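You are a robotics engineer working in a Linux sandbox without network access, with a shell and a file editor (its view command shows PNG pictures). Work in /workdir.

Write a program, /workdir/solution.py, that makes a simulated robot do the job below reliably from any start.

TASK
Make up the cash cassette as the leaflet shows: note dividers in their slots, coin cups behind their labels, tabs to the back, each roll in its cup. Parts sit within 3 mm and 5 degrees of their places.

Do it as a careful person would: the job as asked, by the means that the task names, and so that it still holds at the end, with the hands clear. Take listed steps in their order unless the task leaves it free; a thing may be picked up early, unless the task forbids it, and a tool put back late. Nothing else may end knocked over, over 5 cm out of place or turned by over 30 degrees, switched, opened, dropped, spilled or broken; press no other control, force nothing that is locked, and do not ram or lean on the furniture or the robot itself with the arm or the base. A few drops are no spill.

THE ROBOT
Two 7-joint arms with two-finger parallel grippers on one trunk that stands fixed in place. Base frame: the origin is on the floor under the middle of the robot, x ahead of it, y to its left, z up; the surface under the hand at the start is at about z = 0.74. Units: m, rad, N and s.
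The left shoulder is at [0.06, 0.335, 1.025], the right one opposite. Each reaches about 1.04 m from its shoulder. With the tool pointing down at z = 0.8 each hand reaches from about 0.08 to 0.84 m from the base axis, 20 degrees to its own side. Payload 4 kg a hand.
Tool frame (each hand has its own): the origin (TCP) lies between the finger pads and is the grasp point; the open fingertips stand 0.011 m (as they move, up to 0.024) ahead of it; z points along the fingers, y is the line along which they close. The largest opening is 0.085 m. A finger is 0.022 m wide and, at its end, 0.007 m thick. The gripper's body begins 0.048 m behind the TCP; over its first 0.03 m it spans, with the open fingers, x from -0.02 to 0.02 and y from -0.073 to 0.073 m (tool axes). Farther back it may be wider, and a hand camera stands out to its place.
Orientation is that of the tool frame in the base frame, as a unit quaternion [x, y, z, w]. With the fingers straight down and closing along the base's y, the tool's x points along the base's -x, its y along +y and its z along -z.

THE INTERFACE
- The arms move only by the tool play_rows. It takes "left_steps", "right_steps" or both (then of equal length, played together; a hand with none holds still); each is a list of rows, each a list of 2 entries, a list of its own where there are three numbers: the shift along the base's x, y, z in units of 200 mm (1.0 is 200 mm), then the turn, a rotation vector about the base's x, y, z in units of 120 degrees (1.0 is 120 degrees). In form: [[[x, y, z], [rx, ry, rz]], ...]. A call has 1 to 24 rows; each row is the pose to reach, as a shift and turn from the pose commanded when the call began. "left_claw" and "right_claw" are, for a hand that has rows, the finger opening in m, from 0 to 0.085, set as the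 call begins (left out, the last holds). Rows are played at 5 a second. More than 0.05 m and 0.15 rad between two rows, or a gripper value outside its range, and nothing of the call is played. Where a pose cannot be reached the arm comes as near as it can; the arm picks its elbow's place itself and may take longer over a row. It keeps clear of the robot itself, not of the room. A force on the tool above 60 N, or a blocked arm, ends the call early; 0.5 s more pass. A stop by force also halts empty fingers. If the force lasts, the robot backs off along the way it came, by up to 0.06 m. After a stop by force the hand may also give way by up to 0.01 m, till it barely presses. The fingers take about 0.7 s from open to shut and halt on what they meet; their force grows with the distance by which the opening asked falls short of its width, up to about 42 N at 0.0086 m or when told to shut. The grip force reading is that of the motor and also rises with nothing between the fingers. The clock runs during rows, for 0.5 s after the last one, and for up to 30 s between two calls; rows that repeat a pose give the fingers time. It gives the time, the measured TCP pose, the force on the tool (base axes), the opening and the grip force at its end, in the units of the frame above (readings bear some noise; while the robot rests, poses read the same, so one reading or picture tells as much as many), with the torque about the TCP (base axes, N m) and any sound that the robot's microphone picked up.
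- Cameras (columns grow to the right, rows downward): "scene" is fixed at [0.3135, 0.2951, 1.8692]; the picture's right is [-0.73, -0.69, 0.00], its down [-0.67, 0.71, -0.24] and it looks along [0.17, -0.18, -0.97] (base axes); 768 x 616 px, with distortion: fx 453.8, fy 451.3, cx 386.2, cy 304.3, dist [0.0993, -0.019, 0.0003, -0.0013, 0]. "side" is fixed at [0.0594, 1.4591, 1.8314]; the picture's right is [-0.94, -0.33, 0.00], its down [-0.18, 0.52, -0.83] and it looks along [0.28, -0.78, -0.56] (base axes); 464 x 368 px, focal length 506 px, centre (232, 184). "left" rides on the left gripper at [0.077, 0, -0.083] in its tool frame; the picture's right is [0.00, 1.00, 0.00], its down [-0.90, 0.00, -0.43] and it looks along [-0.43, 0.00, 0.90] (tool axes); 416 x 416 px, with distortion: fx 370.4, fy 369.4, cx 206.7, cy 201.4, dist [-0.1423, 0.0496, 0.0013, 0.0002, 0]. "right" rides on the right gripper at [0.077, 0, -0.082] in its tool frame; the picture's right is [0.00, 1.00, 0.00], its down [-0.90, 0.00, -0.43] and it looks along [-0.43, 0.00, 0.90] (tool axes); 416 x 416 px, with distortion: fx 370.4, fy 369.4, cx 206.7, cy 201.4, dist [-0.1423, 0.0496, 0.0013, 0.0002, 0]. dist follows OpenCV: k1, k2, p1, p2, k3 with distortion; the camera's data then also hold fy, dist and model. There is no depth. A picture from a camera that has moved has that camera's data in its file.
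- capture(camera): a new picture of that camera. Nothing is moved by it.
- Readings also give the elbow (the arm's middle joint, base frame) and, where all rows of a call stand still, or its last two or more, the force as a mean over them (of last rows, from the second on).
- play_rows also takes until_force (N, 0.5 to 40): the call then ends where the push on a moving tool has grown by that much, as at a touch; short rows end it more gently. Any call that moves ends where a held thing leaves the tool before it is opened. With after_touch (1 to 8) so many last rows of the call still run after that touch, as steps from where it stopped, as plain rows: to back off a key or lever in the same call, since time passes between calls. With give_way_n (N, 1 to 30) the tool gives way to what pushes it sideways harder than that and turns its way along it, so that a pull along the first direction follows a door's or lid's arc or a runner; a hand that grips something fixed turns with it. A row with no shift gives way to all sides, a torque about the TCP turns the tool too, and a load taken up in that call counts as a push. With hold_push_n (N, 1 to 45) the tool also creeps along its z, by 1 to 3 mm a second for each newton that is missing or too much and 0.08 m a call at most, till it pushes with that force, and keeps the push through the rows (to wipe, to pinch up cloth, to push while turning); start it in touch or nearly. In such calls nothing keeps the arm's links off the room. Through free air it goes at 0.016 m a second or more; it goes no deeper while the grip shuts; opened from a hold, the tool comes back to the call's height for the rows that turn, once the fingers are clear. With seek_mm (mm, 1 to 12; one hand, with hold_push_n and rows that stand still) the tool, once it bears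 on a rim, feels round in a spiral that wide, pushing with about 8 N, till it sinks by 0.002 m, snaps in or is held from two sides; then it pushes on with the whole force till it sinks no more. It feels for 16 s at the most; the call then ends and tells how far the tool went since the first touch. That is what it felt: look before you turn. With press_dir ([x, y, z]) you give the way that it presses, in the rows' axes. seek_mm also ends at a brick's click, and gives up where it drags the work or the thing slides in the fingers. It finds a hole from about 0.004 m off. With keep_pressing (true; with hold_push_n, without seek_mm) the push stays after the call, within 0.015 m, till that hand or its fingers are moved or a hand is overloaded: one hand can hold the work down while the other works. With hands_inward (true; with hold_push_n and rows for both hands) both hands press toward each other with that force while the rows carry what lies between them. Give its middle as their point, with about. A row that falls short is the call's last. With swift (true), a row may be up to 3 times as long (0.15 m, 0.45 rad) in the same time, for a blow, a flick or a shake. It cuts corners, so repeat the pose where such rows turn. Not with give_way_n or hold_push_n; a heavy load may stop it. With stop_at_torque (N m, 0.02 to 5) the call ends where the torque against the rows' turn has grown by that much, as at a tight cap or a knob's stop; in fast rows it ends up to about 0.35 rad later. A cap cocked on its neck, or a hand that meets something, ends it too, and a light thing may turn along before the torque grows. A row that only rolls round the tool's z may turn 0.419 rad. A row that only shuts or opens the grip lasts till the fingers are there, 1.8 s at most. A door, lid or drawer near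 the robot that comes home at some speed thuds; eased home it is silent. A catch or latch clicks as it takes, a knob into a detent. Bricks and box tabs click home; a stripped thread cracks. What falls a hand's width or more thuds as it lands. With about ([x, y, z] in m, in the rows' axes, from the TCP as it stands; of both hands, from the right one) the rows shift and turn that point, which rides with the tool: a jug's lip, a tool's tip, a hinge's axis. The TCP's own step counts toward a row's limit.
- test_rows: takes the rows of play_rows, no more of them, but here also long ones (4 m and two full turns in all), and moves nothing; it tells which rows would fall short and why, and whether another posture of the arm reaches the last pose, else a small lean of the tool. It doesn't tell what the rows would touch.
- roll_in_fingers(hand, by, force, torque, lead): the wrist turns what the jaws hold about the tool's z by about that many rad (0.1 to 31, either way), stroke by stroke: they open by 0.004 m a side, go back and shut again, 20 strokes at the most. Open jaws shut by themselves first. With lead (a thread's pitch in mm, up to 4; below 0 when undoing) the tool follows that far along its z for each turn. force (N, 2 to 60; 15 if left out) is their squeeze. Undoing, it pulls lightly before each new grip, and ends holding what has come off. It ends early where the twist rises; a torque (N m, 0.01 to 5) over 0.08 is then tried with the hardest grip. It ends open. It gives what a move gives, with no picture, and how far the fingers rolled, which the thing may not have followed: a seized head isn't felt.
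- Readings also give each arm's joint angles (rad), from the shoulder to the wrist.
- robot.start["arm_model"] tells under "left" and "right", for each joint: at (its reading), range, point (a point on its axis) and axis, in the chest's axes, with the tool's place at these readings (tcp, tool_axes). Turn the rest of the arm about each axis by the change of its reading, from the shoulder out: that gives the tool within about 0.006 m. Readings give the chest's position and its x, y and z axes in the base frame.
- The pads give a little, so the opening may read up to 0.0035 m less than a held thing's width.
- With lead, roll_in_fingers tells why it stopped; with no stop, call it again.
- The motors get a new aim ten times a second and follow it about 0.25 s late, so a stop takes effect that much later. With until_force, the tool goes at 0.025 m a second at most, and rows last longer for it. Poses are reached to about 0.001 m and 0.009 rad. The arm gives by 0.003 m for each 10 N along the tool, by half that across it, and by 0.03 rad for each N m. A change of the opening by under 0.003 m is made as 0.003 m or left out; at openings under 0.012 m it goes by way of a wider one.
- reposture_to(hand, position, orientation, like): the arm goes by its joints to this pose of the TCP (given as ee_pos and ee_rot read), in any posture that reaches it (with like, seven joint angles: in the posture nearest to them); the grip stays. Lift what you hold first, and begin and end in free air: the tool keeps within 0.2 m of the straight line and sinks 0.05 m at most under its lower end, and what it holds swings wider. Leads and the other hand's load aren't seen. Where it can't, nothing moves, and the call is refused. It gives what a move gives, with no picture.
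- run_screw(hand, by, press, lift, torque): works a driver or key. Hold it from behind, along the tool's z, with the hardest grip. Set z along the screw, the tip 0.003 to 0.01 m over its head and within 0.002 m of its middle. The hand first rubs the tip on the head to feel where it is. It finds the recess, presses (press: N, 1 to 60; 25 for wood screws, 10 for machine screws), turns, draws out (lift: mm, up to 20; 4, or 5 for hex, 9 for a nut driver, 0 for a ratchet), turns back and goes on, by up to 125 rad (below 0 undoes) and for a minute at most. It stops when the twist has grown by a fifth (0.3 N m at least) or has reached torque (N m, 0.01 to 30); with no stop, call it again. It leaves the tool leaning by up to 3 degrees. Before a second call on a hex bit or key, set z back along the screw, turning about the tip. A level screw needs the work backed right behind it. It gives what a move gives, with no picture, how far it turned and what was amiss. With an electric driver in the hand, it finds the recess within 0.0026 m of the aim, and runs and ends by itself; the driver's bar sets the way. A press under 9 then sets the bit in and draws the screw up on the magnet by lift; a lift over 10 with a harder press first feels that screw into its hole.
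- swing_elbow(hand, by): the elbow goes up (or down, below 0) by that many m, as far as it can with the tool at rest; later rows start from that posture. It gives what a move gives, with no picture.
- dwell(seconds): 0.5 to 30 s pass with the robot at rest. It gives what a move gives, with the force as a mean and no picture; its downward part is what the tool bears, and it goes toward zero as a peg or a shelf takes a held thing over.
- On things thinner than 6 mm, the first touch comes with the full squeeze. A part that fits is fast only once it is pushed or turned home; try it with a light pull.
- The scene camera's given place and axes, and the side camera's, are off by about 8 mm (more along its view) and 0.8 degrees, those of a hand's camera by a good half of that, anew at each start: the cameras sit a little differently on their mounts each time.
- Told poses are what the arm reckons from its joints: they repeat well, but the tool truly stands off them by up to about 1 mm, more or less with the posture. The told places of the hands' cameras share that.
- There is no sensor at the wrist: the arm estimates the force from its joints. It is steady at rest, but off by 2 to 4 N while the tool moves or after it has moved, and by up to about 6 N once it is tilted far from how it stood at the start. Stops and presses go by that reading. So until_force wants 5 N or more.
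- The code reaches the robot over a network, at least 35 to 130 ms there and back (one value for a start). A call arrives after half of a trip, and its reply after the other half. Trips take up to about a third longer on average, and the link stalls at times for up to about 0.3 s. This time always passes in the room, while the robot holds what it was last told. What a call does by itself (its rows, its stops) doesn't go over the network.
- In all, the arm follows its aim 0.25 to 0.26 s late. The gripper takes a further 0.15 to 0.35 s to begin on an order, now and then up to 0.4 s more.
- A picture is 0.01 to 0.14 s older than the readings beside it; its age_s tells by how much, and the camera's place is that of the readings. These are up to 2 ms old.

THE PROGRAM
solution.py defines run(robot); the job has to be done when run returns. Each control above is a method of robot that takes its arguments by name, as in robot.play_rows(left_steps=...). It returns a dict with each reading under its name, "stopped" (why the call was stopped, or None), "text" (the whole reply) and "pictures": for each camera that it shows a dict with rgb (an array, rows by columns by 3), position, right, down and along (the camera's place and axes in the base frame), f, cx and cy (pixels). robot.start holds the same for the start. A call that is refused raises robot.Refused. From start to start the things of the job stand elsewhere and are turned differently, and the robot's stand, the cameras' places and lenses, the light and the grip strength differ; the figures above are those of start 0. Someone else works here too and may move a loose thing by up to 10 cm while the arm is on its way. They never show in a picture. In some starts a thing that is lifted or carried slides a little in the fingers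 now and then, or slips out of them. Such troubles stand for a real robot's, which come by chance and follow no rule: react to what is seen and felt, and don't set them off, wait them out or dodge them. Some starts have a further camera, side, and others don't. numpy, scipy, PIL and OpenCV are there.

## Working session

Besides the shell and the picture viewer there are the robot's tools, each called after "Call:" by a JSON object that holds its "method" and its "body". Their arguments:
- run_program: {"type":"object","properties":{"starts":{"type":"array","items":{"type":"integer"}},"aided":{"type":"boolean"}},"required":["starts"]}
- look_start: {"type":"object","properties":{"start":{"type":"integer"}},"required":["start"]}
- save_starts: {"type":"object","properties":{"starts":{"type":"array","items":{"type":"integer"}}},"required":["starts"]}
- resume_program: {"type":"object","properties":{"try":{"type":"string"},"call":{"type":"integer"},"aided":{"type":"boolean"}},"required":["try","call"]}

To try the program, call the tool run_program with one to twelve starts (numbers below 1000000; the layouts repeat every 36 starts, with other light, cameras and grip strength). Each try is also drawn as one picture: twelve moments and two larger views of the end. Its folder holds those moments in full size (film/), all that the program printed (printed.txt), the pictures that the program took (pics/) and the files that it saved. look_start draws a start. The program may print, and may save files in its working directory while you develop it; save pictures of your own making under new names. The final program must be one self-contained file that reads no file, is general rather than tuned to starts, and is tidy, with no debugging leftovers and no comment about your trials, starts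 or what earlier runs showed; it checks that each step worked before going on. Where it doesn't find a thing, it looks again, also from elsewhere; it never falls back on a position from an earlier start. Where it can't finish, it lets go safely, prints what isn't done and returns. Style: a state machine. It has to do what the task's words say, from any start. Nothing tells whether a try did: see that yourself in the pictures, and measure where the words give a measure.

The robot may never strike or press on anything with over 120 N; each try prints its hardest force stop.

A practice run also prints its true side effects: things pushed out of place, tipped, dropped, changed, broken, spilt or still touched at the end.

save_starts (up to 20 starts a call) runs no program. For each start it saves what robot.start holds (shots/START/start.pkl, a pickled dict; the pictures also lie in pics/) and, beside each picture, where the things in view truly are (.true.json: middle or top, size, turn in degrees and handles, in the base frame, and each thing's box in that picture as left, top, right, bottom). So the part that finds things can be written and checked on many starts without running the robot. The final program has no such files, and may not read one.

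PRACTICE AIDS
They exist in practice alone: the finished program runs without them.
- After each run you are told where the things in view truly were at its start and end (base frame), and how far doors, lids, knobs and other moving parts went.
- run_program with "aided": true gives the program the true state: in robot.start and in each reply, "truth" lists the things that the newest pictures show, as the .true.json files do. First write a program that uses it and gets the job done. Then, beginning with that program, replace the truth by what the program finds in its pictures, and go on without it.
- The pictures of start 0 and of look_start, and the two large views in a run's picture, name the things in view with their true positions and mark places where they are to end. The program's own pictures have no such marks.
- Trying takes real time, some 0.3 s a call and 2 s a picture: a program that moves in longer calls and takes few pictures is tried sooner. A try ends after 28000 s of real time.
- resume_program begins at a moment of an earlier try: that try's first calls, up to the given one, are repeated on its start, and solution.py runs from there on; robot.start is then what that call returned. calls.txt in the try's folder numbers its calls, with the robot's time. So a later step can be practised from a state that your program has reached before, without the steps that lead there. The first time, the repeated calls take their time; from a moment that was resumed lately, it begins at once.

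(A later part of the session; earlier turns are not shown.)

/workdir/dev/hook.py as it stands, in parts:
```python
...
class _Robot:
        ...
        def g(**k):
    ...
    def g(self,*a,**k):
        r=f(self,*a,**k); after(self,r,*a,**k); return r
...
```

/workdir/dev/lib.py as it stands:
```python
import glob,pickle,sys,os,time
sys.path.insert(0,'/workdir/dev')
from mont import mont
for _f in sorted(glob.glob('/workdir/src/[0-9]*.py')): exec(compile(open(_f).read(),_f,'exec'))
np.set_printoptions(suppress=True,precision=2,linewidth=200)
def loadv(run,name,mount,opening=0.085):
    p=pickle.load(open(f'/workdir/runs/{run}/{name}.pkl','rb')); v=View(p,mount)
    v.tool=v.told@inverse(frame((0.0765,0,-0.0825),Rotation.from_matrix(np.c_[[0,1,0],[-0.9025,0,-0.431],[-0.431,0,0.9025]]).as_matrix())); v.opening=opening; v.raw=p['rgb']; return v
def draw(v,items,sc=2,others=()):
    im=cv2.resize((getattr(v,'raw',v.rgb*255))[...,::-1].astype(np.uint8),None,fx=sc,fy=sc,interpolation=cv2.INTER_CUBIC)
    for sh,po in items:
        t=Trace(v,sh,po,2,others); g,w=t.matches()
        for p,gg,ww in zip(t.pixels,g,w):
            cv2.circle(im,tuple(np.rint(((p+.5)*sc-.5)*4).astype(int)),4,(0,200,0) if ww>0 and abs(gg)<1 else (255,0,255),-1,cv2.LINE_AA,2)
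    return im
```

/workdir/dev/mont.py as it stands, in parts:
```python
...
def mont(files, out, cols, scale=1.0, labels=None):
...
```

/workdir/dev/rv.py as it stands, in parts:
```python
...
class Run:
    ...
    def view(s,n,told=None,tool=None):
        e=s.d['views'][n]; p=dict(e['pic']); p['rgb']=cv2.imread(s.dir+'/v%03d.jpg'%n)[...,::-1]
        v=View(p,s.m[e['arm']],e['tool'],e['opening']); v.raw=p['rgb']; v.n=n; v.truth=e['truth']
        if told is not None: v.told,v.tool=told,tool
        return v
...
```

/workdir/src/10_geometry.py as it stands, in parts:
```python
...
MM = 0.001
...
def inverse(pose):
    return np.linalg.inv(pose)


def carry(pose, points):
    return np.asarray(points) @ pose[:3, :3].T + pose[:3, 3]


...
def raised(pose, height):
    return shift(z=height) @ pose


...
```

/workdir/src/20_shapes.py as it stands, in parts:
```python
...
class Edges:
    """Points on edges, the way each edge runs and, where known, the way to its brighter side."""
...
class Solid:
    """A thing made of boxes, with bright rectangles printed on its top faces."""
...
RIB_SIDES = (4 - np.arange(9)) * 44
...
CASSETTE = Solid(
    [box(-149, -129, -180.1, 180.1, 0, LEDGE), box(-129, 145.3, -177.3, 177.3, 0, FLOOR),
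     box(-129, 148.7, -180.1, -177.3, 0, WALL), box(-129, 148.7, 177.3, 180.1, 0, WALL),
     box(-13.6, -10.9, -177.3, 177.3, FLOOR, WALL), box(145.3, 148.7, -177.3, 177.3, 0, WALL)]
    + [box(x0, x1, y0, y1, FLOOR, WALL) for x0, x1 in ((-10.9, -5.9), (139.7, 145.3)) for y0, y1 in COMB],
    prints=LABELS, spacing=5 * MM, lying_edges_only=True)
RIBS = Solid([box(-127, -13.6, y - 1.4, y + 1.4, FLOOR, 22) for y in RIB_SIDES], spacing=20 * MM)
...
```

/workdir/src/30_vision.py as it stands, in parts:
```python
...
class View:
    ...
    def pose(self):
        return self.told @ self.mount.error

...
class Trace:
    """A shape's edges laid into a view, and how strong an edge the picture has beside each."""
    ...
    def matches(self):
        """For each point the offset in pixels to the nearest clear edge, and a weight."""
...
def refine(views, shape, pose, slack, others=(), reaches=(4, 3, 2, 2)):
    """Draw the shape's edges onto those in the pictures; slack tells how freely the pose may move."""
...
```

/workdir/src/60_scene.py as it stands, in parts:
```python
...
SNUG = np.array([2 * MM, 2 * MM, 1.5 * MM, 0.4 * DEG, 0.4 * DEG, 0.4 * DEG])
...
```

View /workdir/start0/pics/000_scene.png

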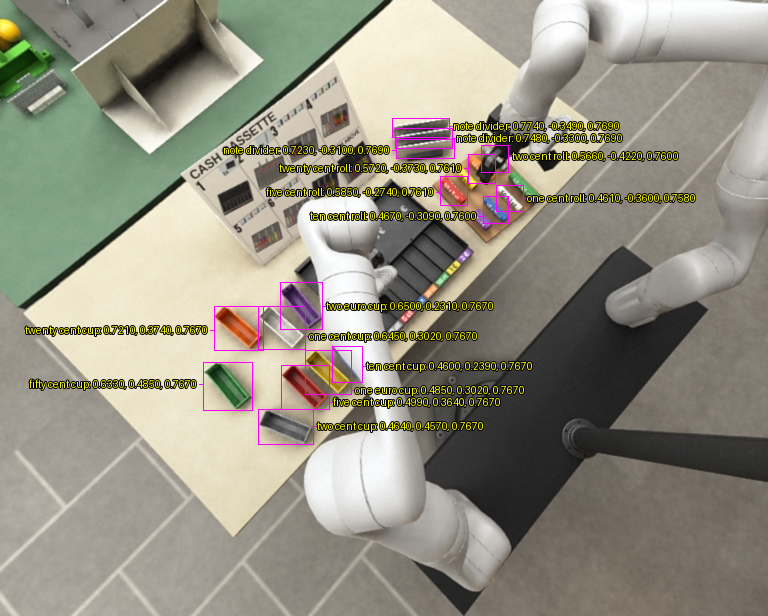

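```bash
cd /workdir && dev/lg 007_start10 'RIGHT NOTE' '2 CT CUP' | head -70; dev/lg 007_start1 '2 EURO ROLL' '' | tail -22; tail -3 runs/007_start1/calls.txt | cut -c1-200
```

```text
RIGHT NOTE DIVIDER try 1 #37 t84
 rack v19 False [741. -274. -96.4] ['err[-0.8 0.6 -0.] yaw1 tilt0']
 plan>GRASP #39 right tip[0. 0. -4.2] pitch0 spin84>-0 cost0.0
 fingers 0: w 2.7 f 35 F [0.2 0.6 1.9]
 carry>ALIGN #45 F[-0.4 -0.5 -1.6] w2.7
 fit v[21, 22] q0.67 s1.00 tint0.92 d [-0.6 0.7 0.1 0.8 -0.5 -0.6] err[-1.1 -0.7 1.3] yaw-0 tilt0
 fit v[23, 24] q0.83 s1.00 tint1.00 d [0.2 -0.4 0.8 0.6 0. 0.2] err[-1.8 -0. 1.7] yaw0 tilt1
 #54 STOP  7 (right hand): force
 feel stop: off [-0.1 1.1 27.1] F [0.8 1.8 0.] w 2.7
 lower>ALIGN #55 F[-1.3 1. -0.4] w2.7
 fit v[25, 26] q0.61 s1.00 tint0.67 d [-0.3 0.2 -0.2 -0.1 2.9 -0.3] err[-0.8 0.1 1.] yaw-1 tilt3
 fit v[27, 28] q0.74 s1.00 tint1.00 d [-0.5 0.5 -0.5 -0.2 -0.7 -0.9] err[-0.6 -1.1 0.9] yaw-1 tilt2
 fit v[29, 30] q0.84 s1.00 tint1.00 d [0.3 0.6 -0.7 -0.2 0.6 0.9] err[-0.6 -1.1 1.] yaw-1 tilt1
 fit v[31, 32] q0.82 s1.00 tint1.00 d [0. 0.5 0.6 -0.1 0. 0.1] err[-0.9 -1.8 0.1] yaw-0 tilt1
 #72 STOP  15 (right hand): force
 feel stop: off [-0.2 -0. 3.2] F [0.4 -2.9 1.5] w 2.7
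 lower>ALIGN #73 F[-0.5 1.4 -0.1] w2.7
 fit v[33, 34] q0.65 s1.00 tint1.00 d [0.3 -0.6 -0.2 0.2 -0.1 -0.1] err[-0.6 -1.1 0.8] yaw-0 tilt1
 #78 STOP  8 (right hand): force
 feel stop: off [0.8 0.5 23.] F [-2.3 0.6 -0.7] w 2.7
 lower>ALIGN #79 F[0. -0.1 -0.7] w2.7
 fit v[35, 36] q0.81 s1.00 tint1.00 d [-0.1 0.7 0.3 -0.2 4.6 0.] err[-0.3 -2.4 0.5] yaw0 tilt5
 fit v[37, 38] q0.79 s1.00 tint1.00 d [-0. -0.4 0.2 0. 0.1 0.2] err[-0.6 -1.9 -0.3] yaw-0 tilt1
 #88 STOP  6 (right hand): force
 feel stop: off [0.8 0.3 28.7] F [-1. -0.1 0.8] w 2.7
 lower>RELEASE #88 F[-1. -0.1 0.8] w2.7
 fit v[39, 40] q0.65 s0.87 tint0.88 d [3.8 -0.3 6.8 -0.7 0.7 0.3] err[-3.4 -1.2 -9.2] yaw0 tilt10
 check>CHOOSE #93 off 7.7 mm 1.1 deg
MIDDLE NOTE DIVIDER try 1 #93 t164
 rack v41 False [740.6 -274. -96.3] ['err[-1.4 -0. -0.] yaw-0 tilt0']
 plan>GRASP #96 right tip[-0. 0. -2.7] pitch8 spin84>-0 cost0.3
 fingers 0: w 2.7 f 35 F [0.2 -0.7 -0.1]
 carry>ALIGN #103 F[-0.3 0.9 0.4] w2.7
 fit v[43, 44] q0.60 s1.00 tint0.99 d [4.8 0.6 2.8 1.1 0.4 0.1] err[-6.9 -0.7 1.9] yaw0 tilt0
 fit v[45, 46] q0.60 s1.00 tint1.00 d [4.2 0.6 0.1 0.2 0.2 -0.] err[-10.5 -1.4 2.5] yaw-0 tilt1
 fit v[47, 48] q0.74 s1.00 tint1.00 d [3.6 0.5 -0.3 0.1 -0.6 -0.7] err[-14.3 -2. 1.9] yaw-1 tilt1
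 fit v[49, 50] q0.73 s1.00 tint1.00 d [4.3 -0.3 -0.5 0.2 0.1 0.1] err[-18.3 -1.8 1.5] yaw-0 tilt2
 #120 STOP  6 (right hand): force
 feel stop: off [0.5 0.5 30.] F [-0.5 -1. 0.9] w 2.7
 lower>ALIGN #121 F[-0.2 -0.8 -0.9] w2.7
 fit v[51, 52] q0.70 s1.00 tint1.00 d [2.1 0.7 -0.2 -0.2 0.2 -0.2] err[-21.3 -2.4 1.] yaw-0 tilt2
 fit v[53, 54] q0.70 s1.00 tint1.00 d [3.8 -0.4 -0.7 -0. -0.1 0.2] err[-25.3 -1.7 0.7] yaw-0 tilt2
 fit v[55, 56] q0.72 s1.00 tint1.00 d [3.5 -0.1 0.9 0.1 0.2 0.1] err[-28.3 -2.3 1.9] yaw0 tilt1
 fit v[57, 58] q0.68 s1.00 tint1.00 d [5. 0.1 0.2 0.1 -0.1 -0.] err[-33.5 -2. 1.9] yaw-0 tilt2
 #138 STOP  6 (right hand): force
 feel stop: off [0.8 0.5 30.9] F [-0.5 -0.4 1.1] w 2.7
 lower>ALIGN #139 F[-1.3 0.9 -0.3] w2.7
 fit v[59, 60] q0.65 s1.00 tint1.00 d [2.6 0.1 -0. -0. 0. 0.1] err[-35.4 -1.5 1.8] yaw-1 tilt2
 fit v[61, 62] q0.69 s1.00 tint1.00 d [3.1 0.1 0.5 0.1 0.2 0.] err[-39.3 -2.6 1.] yaw0 tilt2
 fit v[63, 64] q0.66 s1.00 tint1.00 d [-2.8 -0. -0.5 -0. 0. -0.1] err[-36.3 -2.6 1.4] yaw-0 tilt2
 fit v[65, 66] q0.63 s1.00 tint1.00 d [3.8 -0.2 0. 0.1 -0.1 0.1] err[-40.4 -1.3 2.5] yaw-0 tilt2
 #156 STOP  6 (right hand): force
 feel stop: off [0.7 0.1 31.1] F [1.1 -1.2 1.2] w 2.7
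 lower>ALIGN #157 F[2.2 0. -0.5] w2.7
 fit v[67, 68] q0.65 s1.00 tint1.00 d [-2.8 0.1 -0.7 -0.1 -0.1 -0.1] err[-36.6 -1.4 1.9] yaw-1 tilt1
 fit v[69, 70] q0.61 s1.00 tint1.00 d [-2.6 0.2 0.7 0. -0.1 -0.1] err[-34.3 -2.5 1.8] yaw-0 tilt2
 fit v[71, 72] q0.67 s1.00 tint1.00 d [3.9 0.1 -0.2 0.1 0.2 -0.] err[-38.4 -2.4 1.5] yaw-0 tilt2
 fit v[73, 74] q0.61 s1.00 tint1.00 d [-3.6 -0.2 -0.2 -0.1 0.2 0.1] err[-35.2 -2.2 1.7] yaw-1 tilt2
 #174 STOP  6 (right hand): force
 feel stop: off [1.2 0.3 30.7] F [-0.7 0.6 1.4] w 2.7
 lower>RELEASE #174 F[-0.7 0.6 1.4] w2.7
 fit v[75, 76] q0.62 s0.85 tint0.43 d [-2.8 -2.8 4.1 -0. -4.5 -0.4] err[-27.5 0.2 -15.9] yaw-1 tilt13
 check>CHOOSE #179 off 5.6 mm 4.5 deg
LEFT NOTE DIVIDER try 1 #179 t264
 rack v77 False [740.7 -274. -96.4] ['err[-0.5 0.5 -0.] yaw-0 tilt0']
 plan>GRASP #182 right tip[-0.1 0. -1.2] pitch16 spin84>-0 cost1.4
 fingers 0: w 2.7 f 35 F [0.2 0.1 -0.4]
 carry>ALIGN #189 F[-0.2 0. -0.8] w2.7
 fit v[79, 80] q0.57 s1.00 tint0.40 d [4.2 0.4 3.5 1.1 0.8 0.4] err[-5.5 0.5 2.2] yaw0 tilt0
 fit v[81, 82] q0.73 s1.00 tint1.00 d [4.5 0.7 -0.4 0.3 -0.6 -0.8] err[-10.1 -1.8 2.4] yaw-1 tilt1
415 745.7 s play_rows
416 745.8 s capture
417 750.3 s play_rows
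```

```bash
cd /workdir/dev && python3 rv.py 007_start10 3 1.5 19r 20r 21 22 43 44; tail -25 ../runs/007_start1/log.txt | cut -c1-170
```

```text
   update v152 missing ['20 ct cup']
   update v153 missing ['20 ct cup']
   update v154 missing ['20 ct cup']
 find>FIND #382 cpu8.5 
20 CT CUP try 8 #382 t676
   update v155 missing ['20 ct cup']
   update v156 missing ['20 ct cup']
   update v157 missing ['20 ct cup']
   update v158 missing ['20 ct cup']
   update v159 missing ['20 ct cup']
   update v160 missing ['20 ct cup']
   update v161 missing ['20 ct cup']
   update v162 missing ['20 ct cup']
   update v163 missing ['20 ct cup']
   update v164 missing ['20 ct cup']
   update v165 missing ['20 ct cup']
   update v166 missing ['20 ct cup']
 find>FIND #408 cpu8.9 
20 CT CUP try 9 #408 t724
 find>RETURN_RACK #408 cpu0.0 
   rack v167 False [ 828.9 -331.   -56.5] []
   rack v168 False [ 879.6 -314.3  -80.1] []
 return_rack>RETURN_RACK #416 cpu0.4 
 return_rack>FINISH #416 cpu0.0 
 finish>DONE #417 cpu0.0 
```

View /workdir/view/a.png

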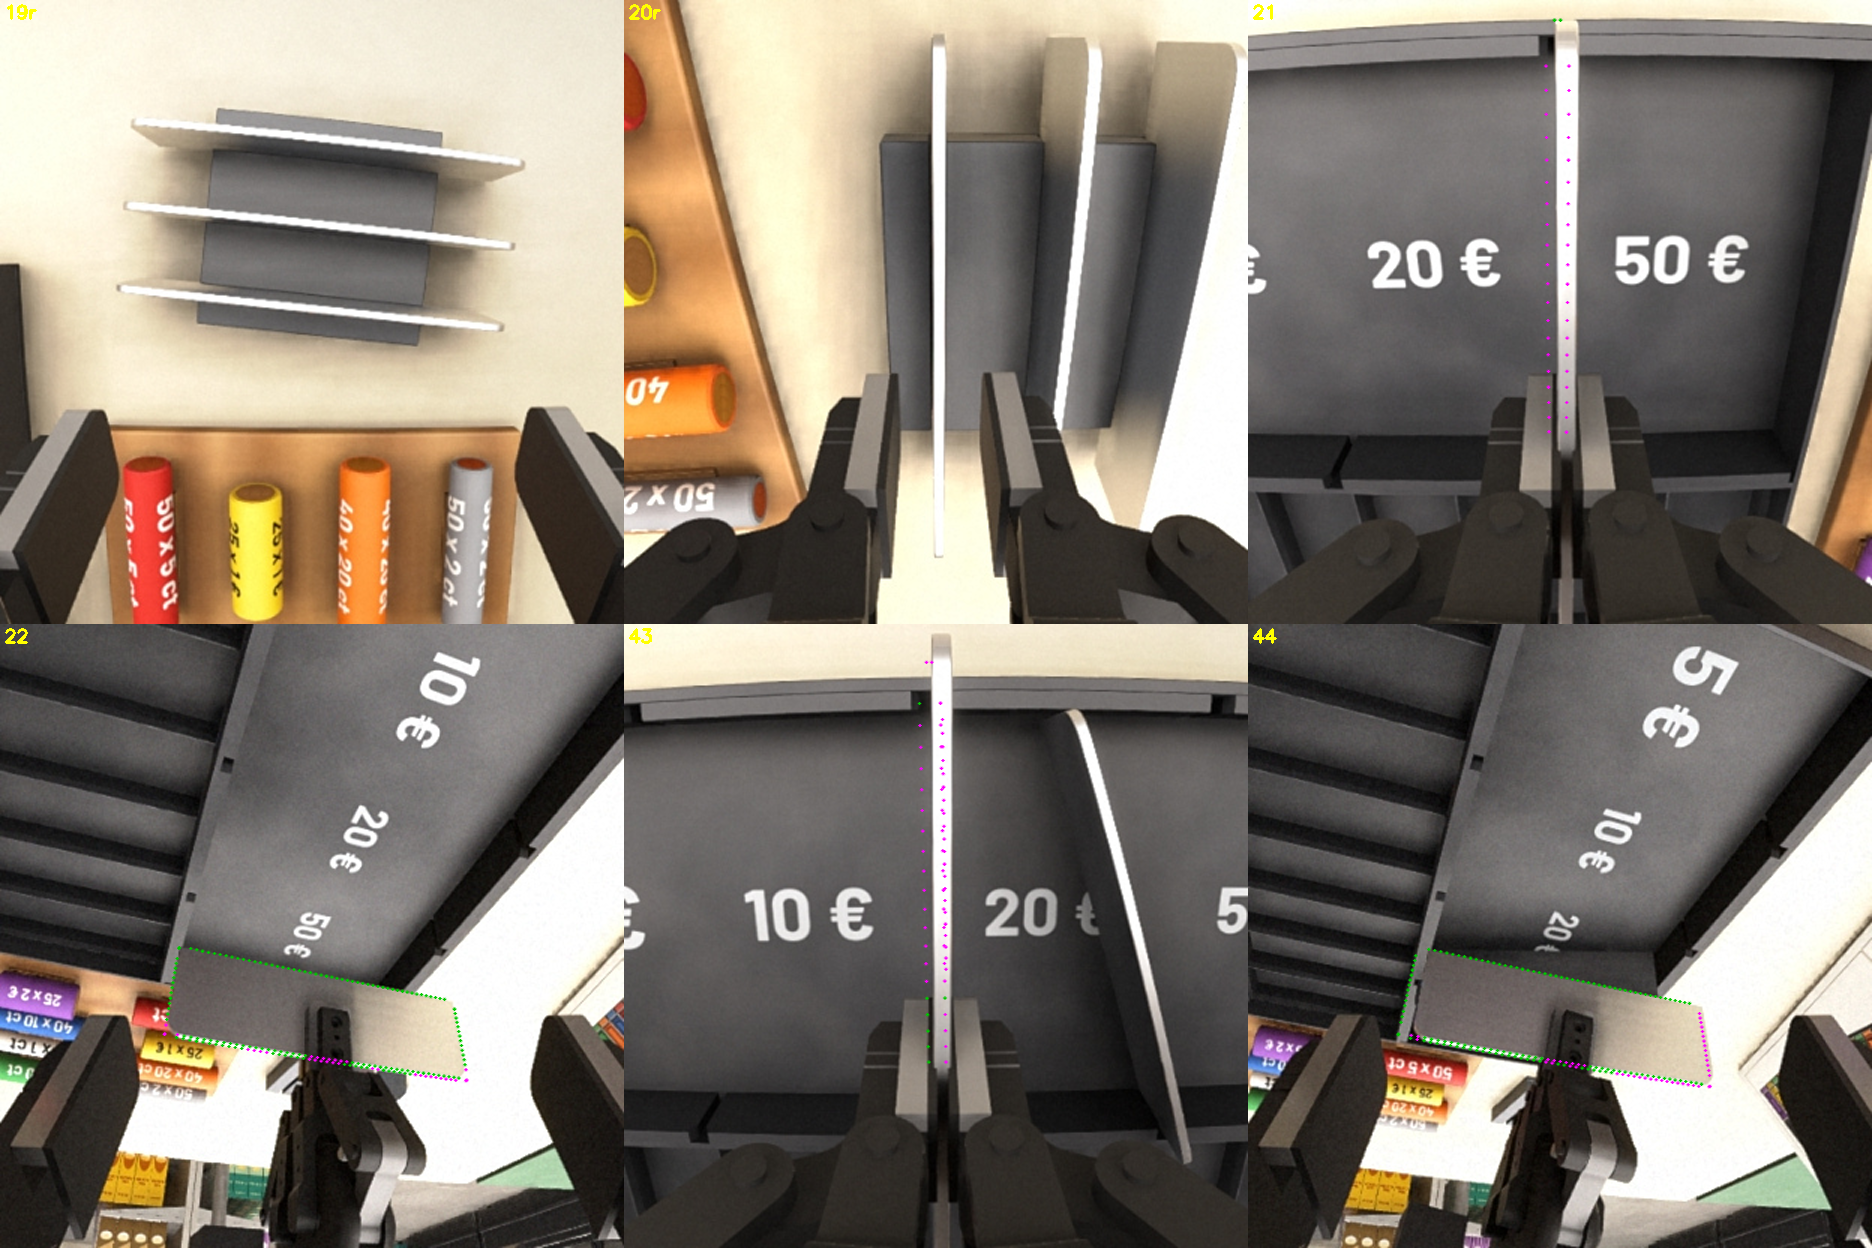

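```bash
cd /workdir && X='anchor|carry>ALIGN|fingers|update' W=125 dev/lg 007_start10 '1 CT CUP' '5 CT ROLL' | head -110; grep ' cal ' runs/007*/log.txt
```

```text
1 CT CUP try 1 #257 t363
 fit v[109] q0.73 s0.96 tint0.96 d [-0.5 1. 0. 0. 0. 0.1] err[0.3 -0.9 0.] yaw0 tilt0
 plan>GRASP #260 left tip[0. -18.7 19.3] pitch0 spin-6>-0 cost0.0
 fit v[111] q0.70 s0.59 tint0.73 d [-0. -0.4 -3.2 0.2 -0.2 -0.7] err[0.6 -1.5 -2.7] yaw-0 tilt0
 fit v[112] q0.82 s0.58 tint0.66 d [0.3 -0.7 2. 0.2 0.3 -0.1] err[0.6 -2.2 -0.7] yaw-0 tilt0
 fit v[113] q0.76 s0.59 tint0.71 d [-0.1 -0. 0.1 -0.1 -0.2 0.1] err[0.6 -2.1 -0.5] yaw-1 tilt1
 lower>RELEASE #273 F[-2.7 -0.3 2.1] w2.7
 fit v[114] q0.82 s0.78 tint0.88 d [-0.3 0.5 2.9 0.3 0.1 0.] err[0.6 -1.6 -0.1] yaw-0 tilt0
 check>CHOOSE #276 off 3.0 mm 0.3 deg
2 CT CUP try 1 #276 t401
 fit v[115] q0.92 s0.95 tint0.97 d [0.2 -0.3 0. 0. 0. -0.1] err[0.3 -0.7 -0.] yaw-0 tilt0
 plan>GRASP #278 left tip[0. -18.7 19.3] pitch0 spin16>-0 cost0.0
 fit v[117] q0.66 s0.53 tint0.96 d [4.9 0.6 -7.4 3.2 0.4 179.9] err[6.1 0.1 -7.7] yaw180 tilt0
 fit v[118] q0.76 s0.62 tint0.78 d [6.2 -0.6 -1.1 4.8 0.2 179.1] err[2.1 -4.3 -8.5] yaw-1 tilt2
 #292 STOP  18 (left hand): force
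 feel stop: off [7.5 29.7 1.4] F [1.7 -1.6 -0.6] w 3.1
 fit v[119] q0.69 s0.61 tint0.76 d [0.2 0. 0.4 0.7 -0.3 -0.3] err[2.9 -4.1 -8.] yaw-1 tilt3
 #294 STOP  7 (left hand): force
 feel stop: off [10.3 25.1 3.2] F [2.6 -1.8 0.1] w 3.1
 fit v[120] q0.73 s0.61 tint0.90 d [-0.3 0. -0.4 0.6 0.2 0.1] err[3.1 -3. -8.5] yaw-1 tilt3
 #296 STOP  7 (left hand): force
 feel stop: off [13.3 21.1 5.1] F [3. -2.4 -0.1] w 3.1
 #297 STOP  10 (left hand): force
 feel stop: off [16.9 17.5 39.7] F [2.9 -2. 0.8] w 3.1
 lower>ALIGN #298 F[3.3 -2.3 0.2] w3.1
 fit v[121] q0.73 s0.61 tint0.89 d [0.1 0. 0.2 0.1 -0. 0.1] err[3.9 -2.5 -8.4] yaw-0 tilt4
 #300 STOP  7 (left hand): force
 feel stop: off [16.9 17.2 7.8] F [3.2 -1.8 0.5] w 3.1
 fit v[122] q0.68 s0.61 tint0.78 d [0. 0.1 0.2 0.4 0.1 -0.] err[4.1 -2.9 -8.3] yaw-1 tilt5
 #302 STOP  7 (left hand): force
 feel stop: off [20.9 15.1 10.8] F [3.6 0.4 -0.5] w 3.1
 fit v[123] q0.69 s0.61 tint0.89 d [0.3 0.4 -0.2 0.2 0.1 -0.] err[3.4 -2.3 -8.1] yaw-1 tilt6
 #304 STOP  6 (left hand): force
 feel stop: off [24.2 12.9 13.9] F [3.7 -0.1 1.1] w 3.1
 fit v[124] q0.77 s0.61 tint0.80 d [0.7 0.3 0.4 0.2 0.1 -0.2] err[3.9 -2.8 -8.] yaw-1 tilt7
 #306 STOP  6 (left hand): force
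 feel stop: off [27.5 10.4 16.2] F [2.5 -1.2 -0.2] w 3.1
 #307 STOP  8 (left hand): force
 feel stop: off [29.6 8.7 51.3] F [2.9 0.3 0.5] w 3.1
 lower>ALIGN #308 F[3.8 -1.2 0.2] w3.1
 fit v[125] q0.76 s0.61 tint0.77 d [-1.1 -0.3 -1.5 0.3 -0.4 0.2] err[4.2 -1.6 -8.6] yaw-1 tilt7
 #310 STOP  6 (left hand): force
 feel stop: off [29.5 8.6 18.3] F [2.3 -1.4 0.8] w 3.1
 fit v[126] q0.73 s0.61 tint0.75 d [-0.7 -0.2 1.1 0. 0.2 0.2] err[4.2 -0.3 -7.6] yaw-1 tilt8
 #312 STOP  7 (left hand): force
 feel stop: off [32.6 8.5 23.2] F [1. 0.6 -1.1] w 3.1
 fit v[127] q0.74 s0.61 tint0.68 d [0.1 -0.5 0.1 -0.3 0.1 0.2] err[4. -0.4 -7.6] yaw-1 tilt8
 #314 STOP  6 (left hand): force
 feel stop: off [34.1 7.4 26.4] F [2.8 0.6 -0.1] w 3.1
 fit v[128] q0.79 s0.61 tint0.64 d [-0.2 -0.1 0.5 0. -0. -0.1] err[3.8 -0.2 -7.8] yaw-0 tilt8
 #316 STOP  6 (left hand): force
 feel stop: off [36.4 7.9 30.8] F [3.2 -0.3 1.5] w 3.1
 #317 STOP  8 (left hand): force
 feel stop: off [39.5 8. 65.1] F [3.1 1. 1.2] w 3.1
 lower>ALIGN #318 F[4.3 0.4 1.4] w3.1
 fit v[129] q0.80 s0.61 tint0.64 d [0.6 0.4 -1.4 -0.4 -0.2 -0.2] err[4.5 -0. -8.4] yaw-1 tilt9
 #320 STOP  6 (left hand): force
 feel stop: off [39.8 8. 34.2] F [4. -1. -0.2] w 3.1
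 fit v[130] q0.78 s0.61 tint0.67 d [-0.1 0.1 -0.1 0.2 -0.1 -0.1] err[4.5 0.8 -8.8] yaw-1 tilt9
 #322 STOP  5 (left hand): force
 feel stop: off [41.4 8.7 38.3] F [3.1 0. 0.6] w 3.1
 fit v[131] q0.80 s0.61 tint0.64 d [-1.2 -0.3 0.5 0.2 -0. 0.1] err[3. 1.3 -9.1] yaw-1 tilt9
 #324 STOP  6 (left hand): force
 feel stop: off [42. 9.8 42.3] F [3.5 0.2 1.2] w 3.1
 fit v[132] q0.80 s0.61 tint0.59 d [1.2 0.2 -0.5 -0.3 0.3 -0.1] err[3.7 0.4 -9.3] yaw-1 tilt9
 #326 STOP  5 (left hand): force
 feel stop: off [43.6 9.2 46.3] F [1.9 0.5 1.1] w 3.1
 #327 STOP  6 (left hand): force
 feel stop: off [45.6 9.3 80.5] F [0.5 0.7 1.1] w 3.1
 lower>RELEASE #327 F[0.5 0.7 1.1] w3.1
 fit v[133] q0.40 s0.73 tint0.68 d [-0.3 -0.2 2.6 -0.1 4.1 -0.2] err[-12.7 26.9 -20.4] yaw-134 tilt10
 check>CHOOSE #330 off 2.6 mm 4.1 deg
5 CT CUP try 1 #330 t492
 fit v[134] q1.00 s0.96 tint1.00 d [0.2 0.6 0. 0. 0. 0.1] err[0.6 -1.4 0.] yaw-1 tilt0
 plan>GRASP #332 left tip[0. -18.7 19.3] pitch0 spin-9>-0 cost0.0
 fit v[136] q0.80 s0.61 tint1.00 d [-1.5 0.5 -7.8 -0.2 -0.8 -0.8] err[-0.7 -0.1 -7.4] yaw-1 tilt0
 #340 STOP  7 (left hand): force
 feel stop: off [0.5 -1. 18.3] F [0.9 -1. -0.7] w 2.7
 fit v[137] q0.81 s0.59 tint1.00 d [-0.3 0.3 0.1 0.4 1.2 -0.2] err[-1. -0. -7.5] yaw-1 tilt2
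 #342 STOP  9 (left hand): force
 feel stop: off [0.2 0.6 9.4] F [2. 0.6 -1.4] w 2.7
 fit v[138] q0.79 s0.59 tint1.00 d [0.1 0. 0.2 0.3 -0.3 0.1] err[-1.2 0.4 -8.3] yaw-1 tilt1
 fit v[139] q0.79 s0.60 tint1.00 d [-0.3 0.5 0.1 0.4 0. -0.1] err[-1.4 0.3 -7.6] yaw-1 tilt2
 #347 STOP  8 (left hand): force
 feel stop: off [-0.3 -5.8 26.] F [0.7 0.2 4.1] w 2.7
 lower>ALIGN #348 F[0.3 -0.1 -0.6] w2.7
 fit v[140] q0.82 s0.61 tint1.00 d [0.8 -0.2 -1.4 -0.2 -1. 0.1] err[-0.8 0.2 -7.5] yaw-1 tilt1
 fit v[141] q0.79 s0.61 tint1.00 d [-0.5 -0.1 0.1 -0.1 0.3 0.1] err[-1.3 0.8 -7.2] yaw-1 tilt1
 #353 STOP  7 (left hand): force
 feel stop: off [0. -0.2 25.] F [1.1 1.3 1.] w 2.7
 lower>ALIGN #354 F[1.2 -0.4 -1.5] w2.7
 fit v[142] q0.78 s0.61 tint1.00 d [-0.1 0.1 -0.1 -0.1 -0. 0.] err[-1.2 0.2 -8.] yaw-1 tilt1
 #357 STOP  7 (left hand): force
 feel stop: off [-0.2 -0.3 24.9] F [1.3 0.8 0.4] w 2.7
 lower>ALIGN #358 F[1.2 -0.4 -0.3] w2.7
 fit v[143] q0.78 s0.61 tint1.00 d [0.7 -0.3 -0.2 0. -0.4 -0.1] err[-1.7 0.2 -8.4] yaw-1 tilt1
 #361 STOP  7 (left hand): force
 feel stop: off [0. -0.5 24.7] F [1.1 -0.2 2.] w 2.7
 lower>RELEASE #361 F[1.1 -0.2 2.] w2.7
 fit v[144] q0.42 s0.68 tint1.00 d [0.3 3.2 6. -0.2 -3.2 -0.2] err[-2.7 4.3 -27.] yaw-1 tilt0
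 check>CHOOSE #364 off 6.9 mm 3.2 deg
10 CT CUP try 1 #364 t543
 fit v[145] q1.00 s0.86 tint1.00 d [1.3 -0.3 0. 0. 0. -0.2] err[0.2 -1.1 0.] yaw-0 tilt0
 plan>GRASP #366 left tip[0. -18.7 19.3] pitch0 spin-9>-0 cost0.0
 fit v[147] q0.74 s0.62 tint1.00 d [-0.7 0.6 -8.7 -0.3 -0.9 -0.9] err[-2. 0.8 -7.6] yaw-1 tilt0
 fit v[148] q0.74 s0.62 tint1.00 d [-0.3 -0.1 -0.1 -0.1 -0.2 -0.1] err[-1.9 0.3 -7.9] yaw-1 tilt1
 #377 STOP  12 (left hand): force
 feel stop: off [-1.7 0.1 8.1] F [-2. 0.8 1.1] w 2.7
 lower>ALIGN #378 F[1.2 -0.6 -0.6] w2.7
 fit v[149] q0.80 s0.61 tint1.00 d [0.1 0.2 -0.1 0.2 0.1 0.1] err[-1.5 -0. -7.8] yaw-1 tilt1
runs/007_start1/log.txt:   cal left [678.9   0.4  -0. ] [ 0.4  2.2 -3.7  0.1 -0.1 -0. ] [98. 95. 88.] [0 1 2 3 4 5 6 7]
runs/007_start1/log.txt:   cal right [679.    0.4   0.2] [-1.5  1.2 -6.9 -0.3 -0.3 -0. ] [86. 82. 74.] [0 1 2 3 4 5 6 7]
runs/007_start10/log.txt:   cal left [578.6  48.8  -0.2] [-3.5  2.1  1.  -0.4 -0.6  0.3] [103. 100. 100.] [0 1 2 3 4 5 6 7]
runs/007_start10/log.txt:   cal right [578.2  49.8   0.1] [-0.  -1.   4.8 -0.2 -0.1  0.3] [99. 96. 95.] [0 1 2 3 4 5 6 7]
```

```bash
cd /workdir/dev && cat > t.py <<'E'
from rv import *
R=Run('007_start10'); ims=[]
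RB=Solid(RIBS.boxes,spacing=6*MM)
for n in (4,6,7,113,147,134):
    v=R.view(n); f=refine([v],CASSETTE,R.cas,SNUG); v.raw=(255*(v.raw/255.)**0.6)
    ims.append(draw(v,[(RB,f.pose)] if n in(4,7) else [],1.5,[(CASSETTE,f.pose)]))
mont(ims,'/workdir/view/a.png',3,1)
E
python3 t.py
```

```text
(no output)
```

View /workdir/view/a.png

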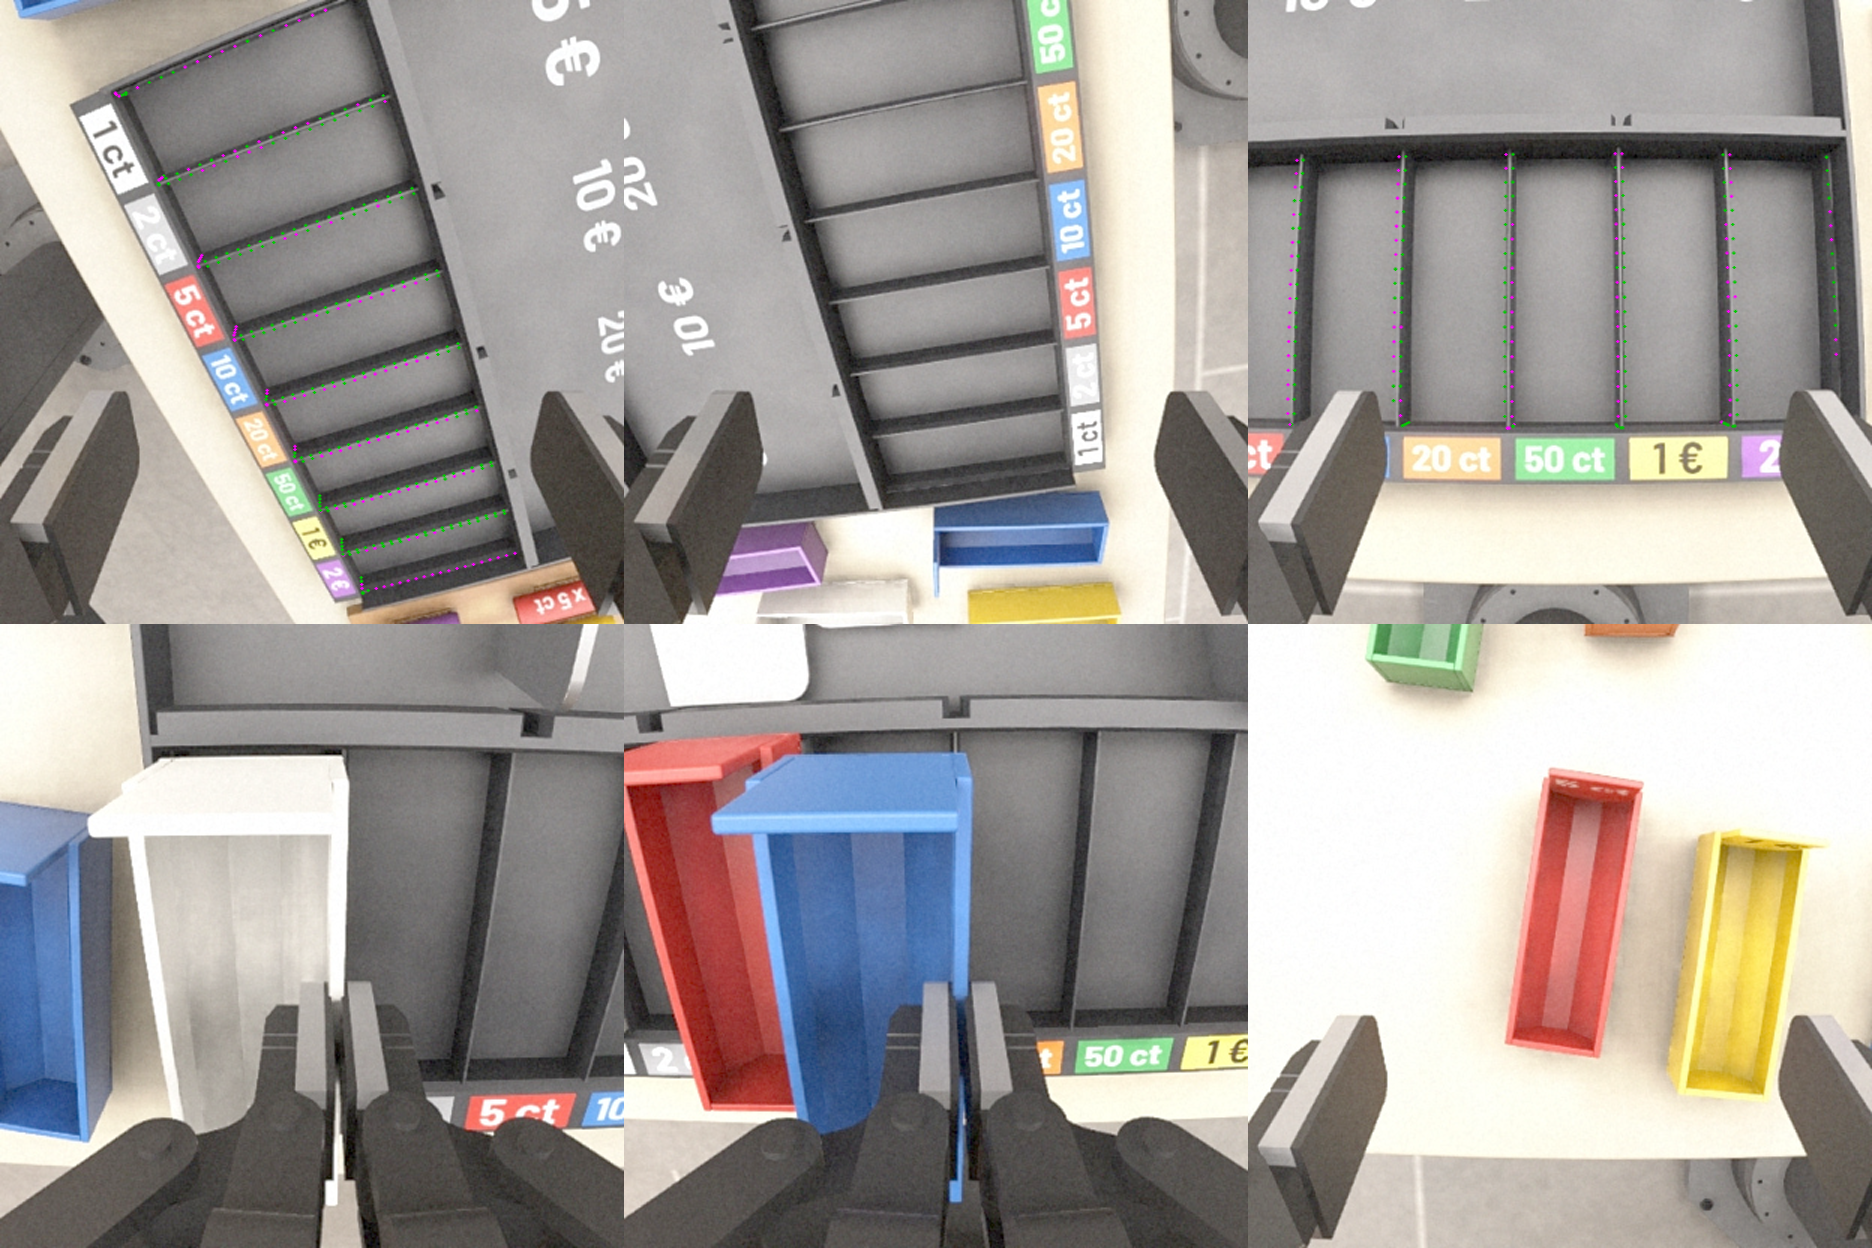

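```bash
cd /workdir/dev && cat > t.py <<'E'
from rv import *
class L:
    def __init__(s,w,z,sg): s.w,s.z,s.sg=w,z,sg
    def edges(s,eye,up):
        P=[];B=[]
        for y in RIB_SIDES[1:-1]:
            d=np.sign(eye[1]-y*MM)
            if abs(eye[1]-y*MM)/eye[2]<0.12: continue
            for x in np.arange(-110,-30,4): P.append((x,y+d*s.w,s.z)); B.append((0,d*s.sg,0))
        P=np.array(P)*MM; return Edges(P,np.tile([1.,0,0],(len(P),1)),np.array(B,float))
for sg,z,w in((1,7,1.2),(-1,21.5,0.8)):
  A=[];b=[]
  for r in('007_start10','007_start1'):
    R=Run(r)
    for n,e in R.d['views'].items():
        if n>24 or e['opening']<.08: continue
        v=R.view(n); f=refine([v],CASSETTE,R.cas,SNUG)
        if f.quality<.7 or f.share<.4 or v.pose[2,3]>1.08: continue
        t=Trace(v,L(w,z,sg),f.pose,3,[(CASSETTE,raised(f.pose,-.002))]); g,ww=t.matches()
        d=np.sign(carry(inverse(f.pose),v.pose[:3,3])[1]-t.edges.points[:,1])
        for y in np.unique(t.edges.points[:,1]):
            k=(t.edges.points[:,1]==y)&(ww>0)
            if k.sum()>10: A.append([(t.slopes[k,1]*d[k]).mean()*MM,t.slopes[k,2].mean()*MM,t.slopes[k,1].mean()*MM,t.slopes[k,1].mean()*MM*y/.132]); b.append(np.median(g[k]))
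  A=np.array(A);b=np.array(b); x=np.linalg.lstsq(A,b,rcond=None)[0]; print(len(b),'w,z,shift,scale',x+[w,z,0,0],'rms px',np.std(A@x-b))
E
python3 t.py
```

```text
60 w,z,shift,scale [ 1.58  7.55 -0.03 -0.07] rms px 0.08792737177257652
59 w,z,shift,scale [ 0.65 21.31 -0.01 -0.  ] rms px 0.11529483535114769
```

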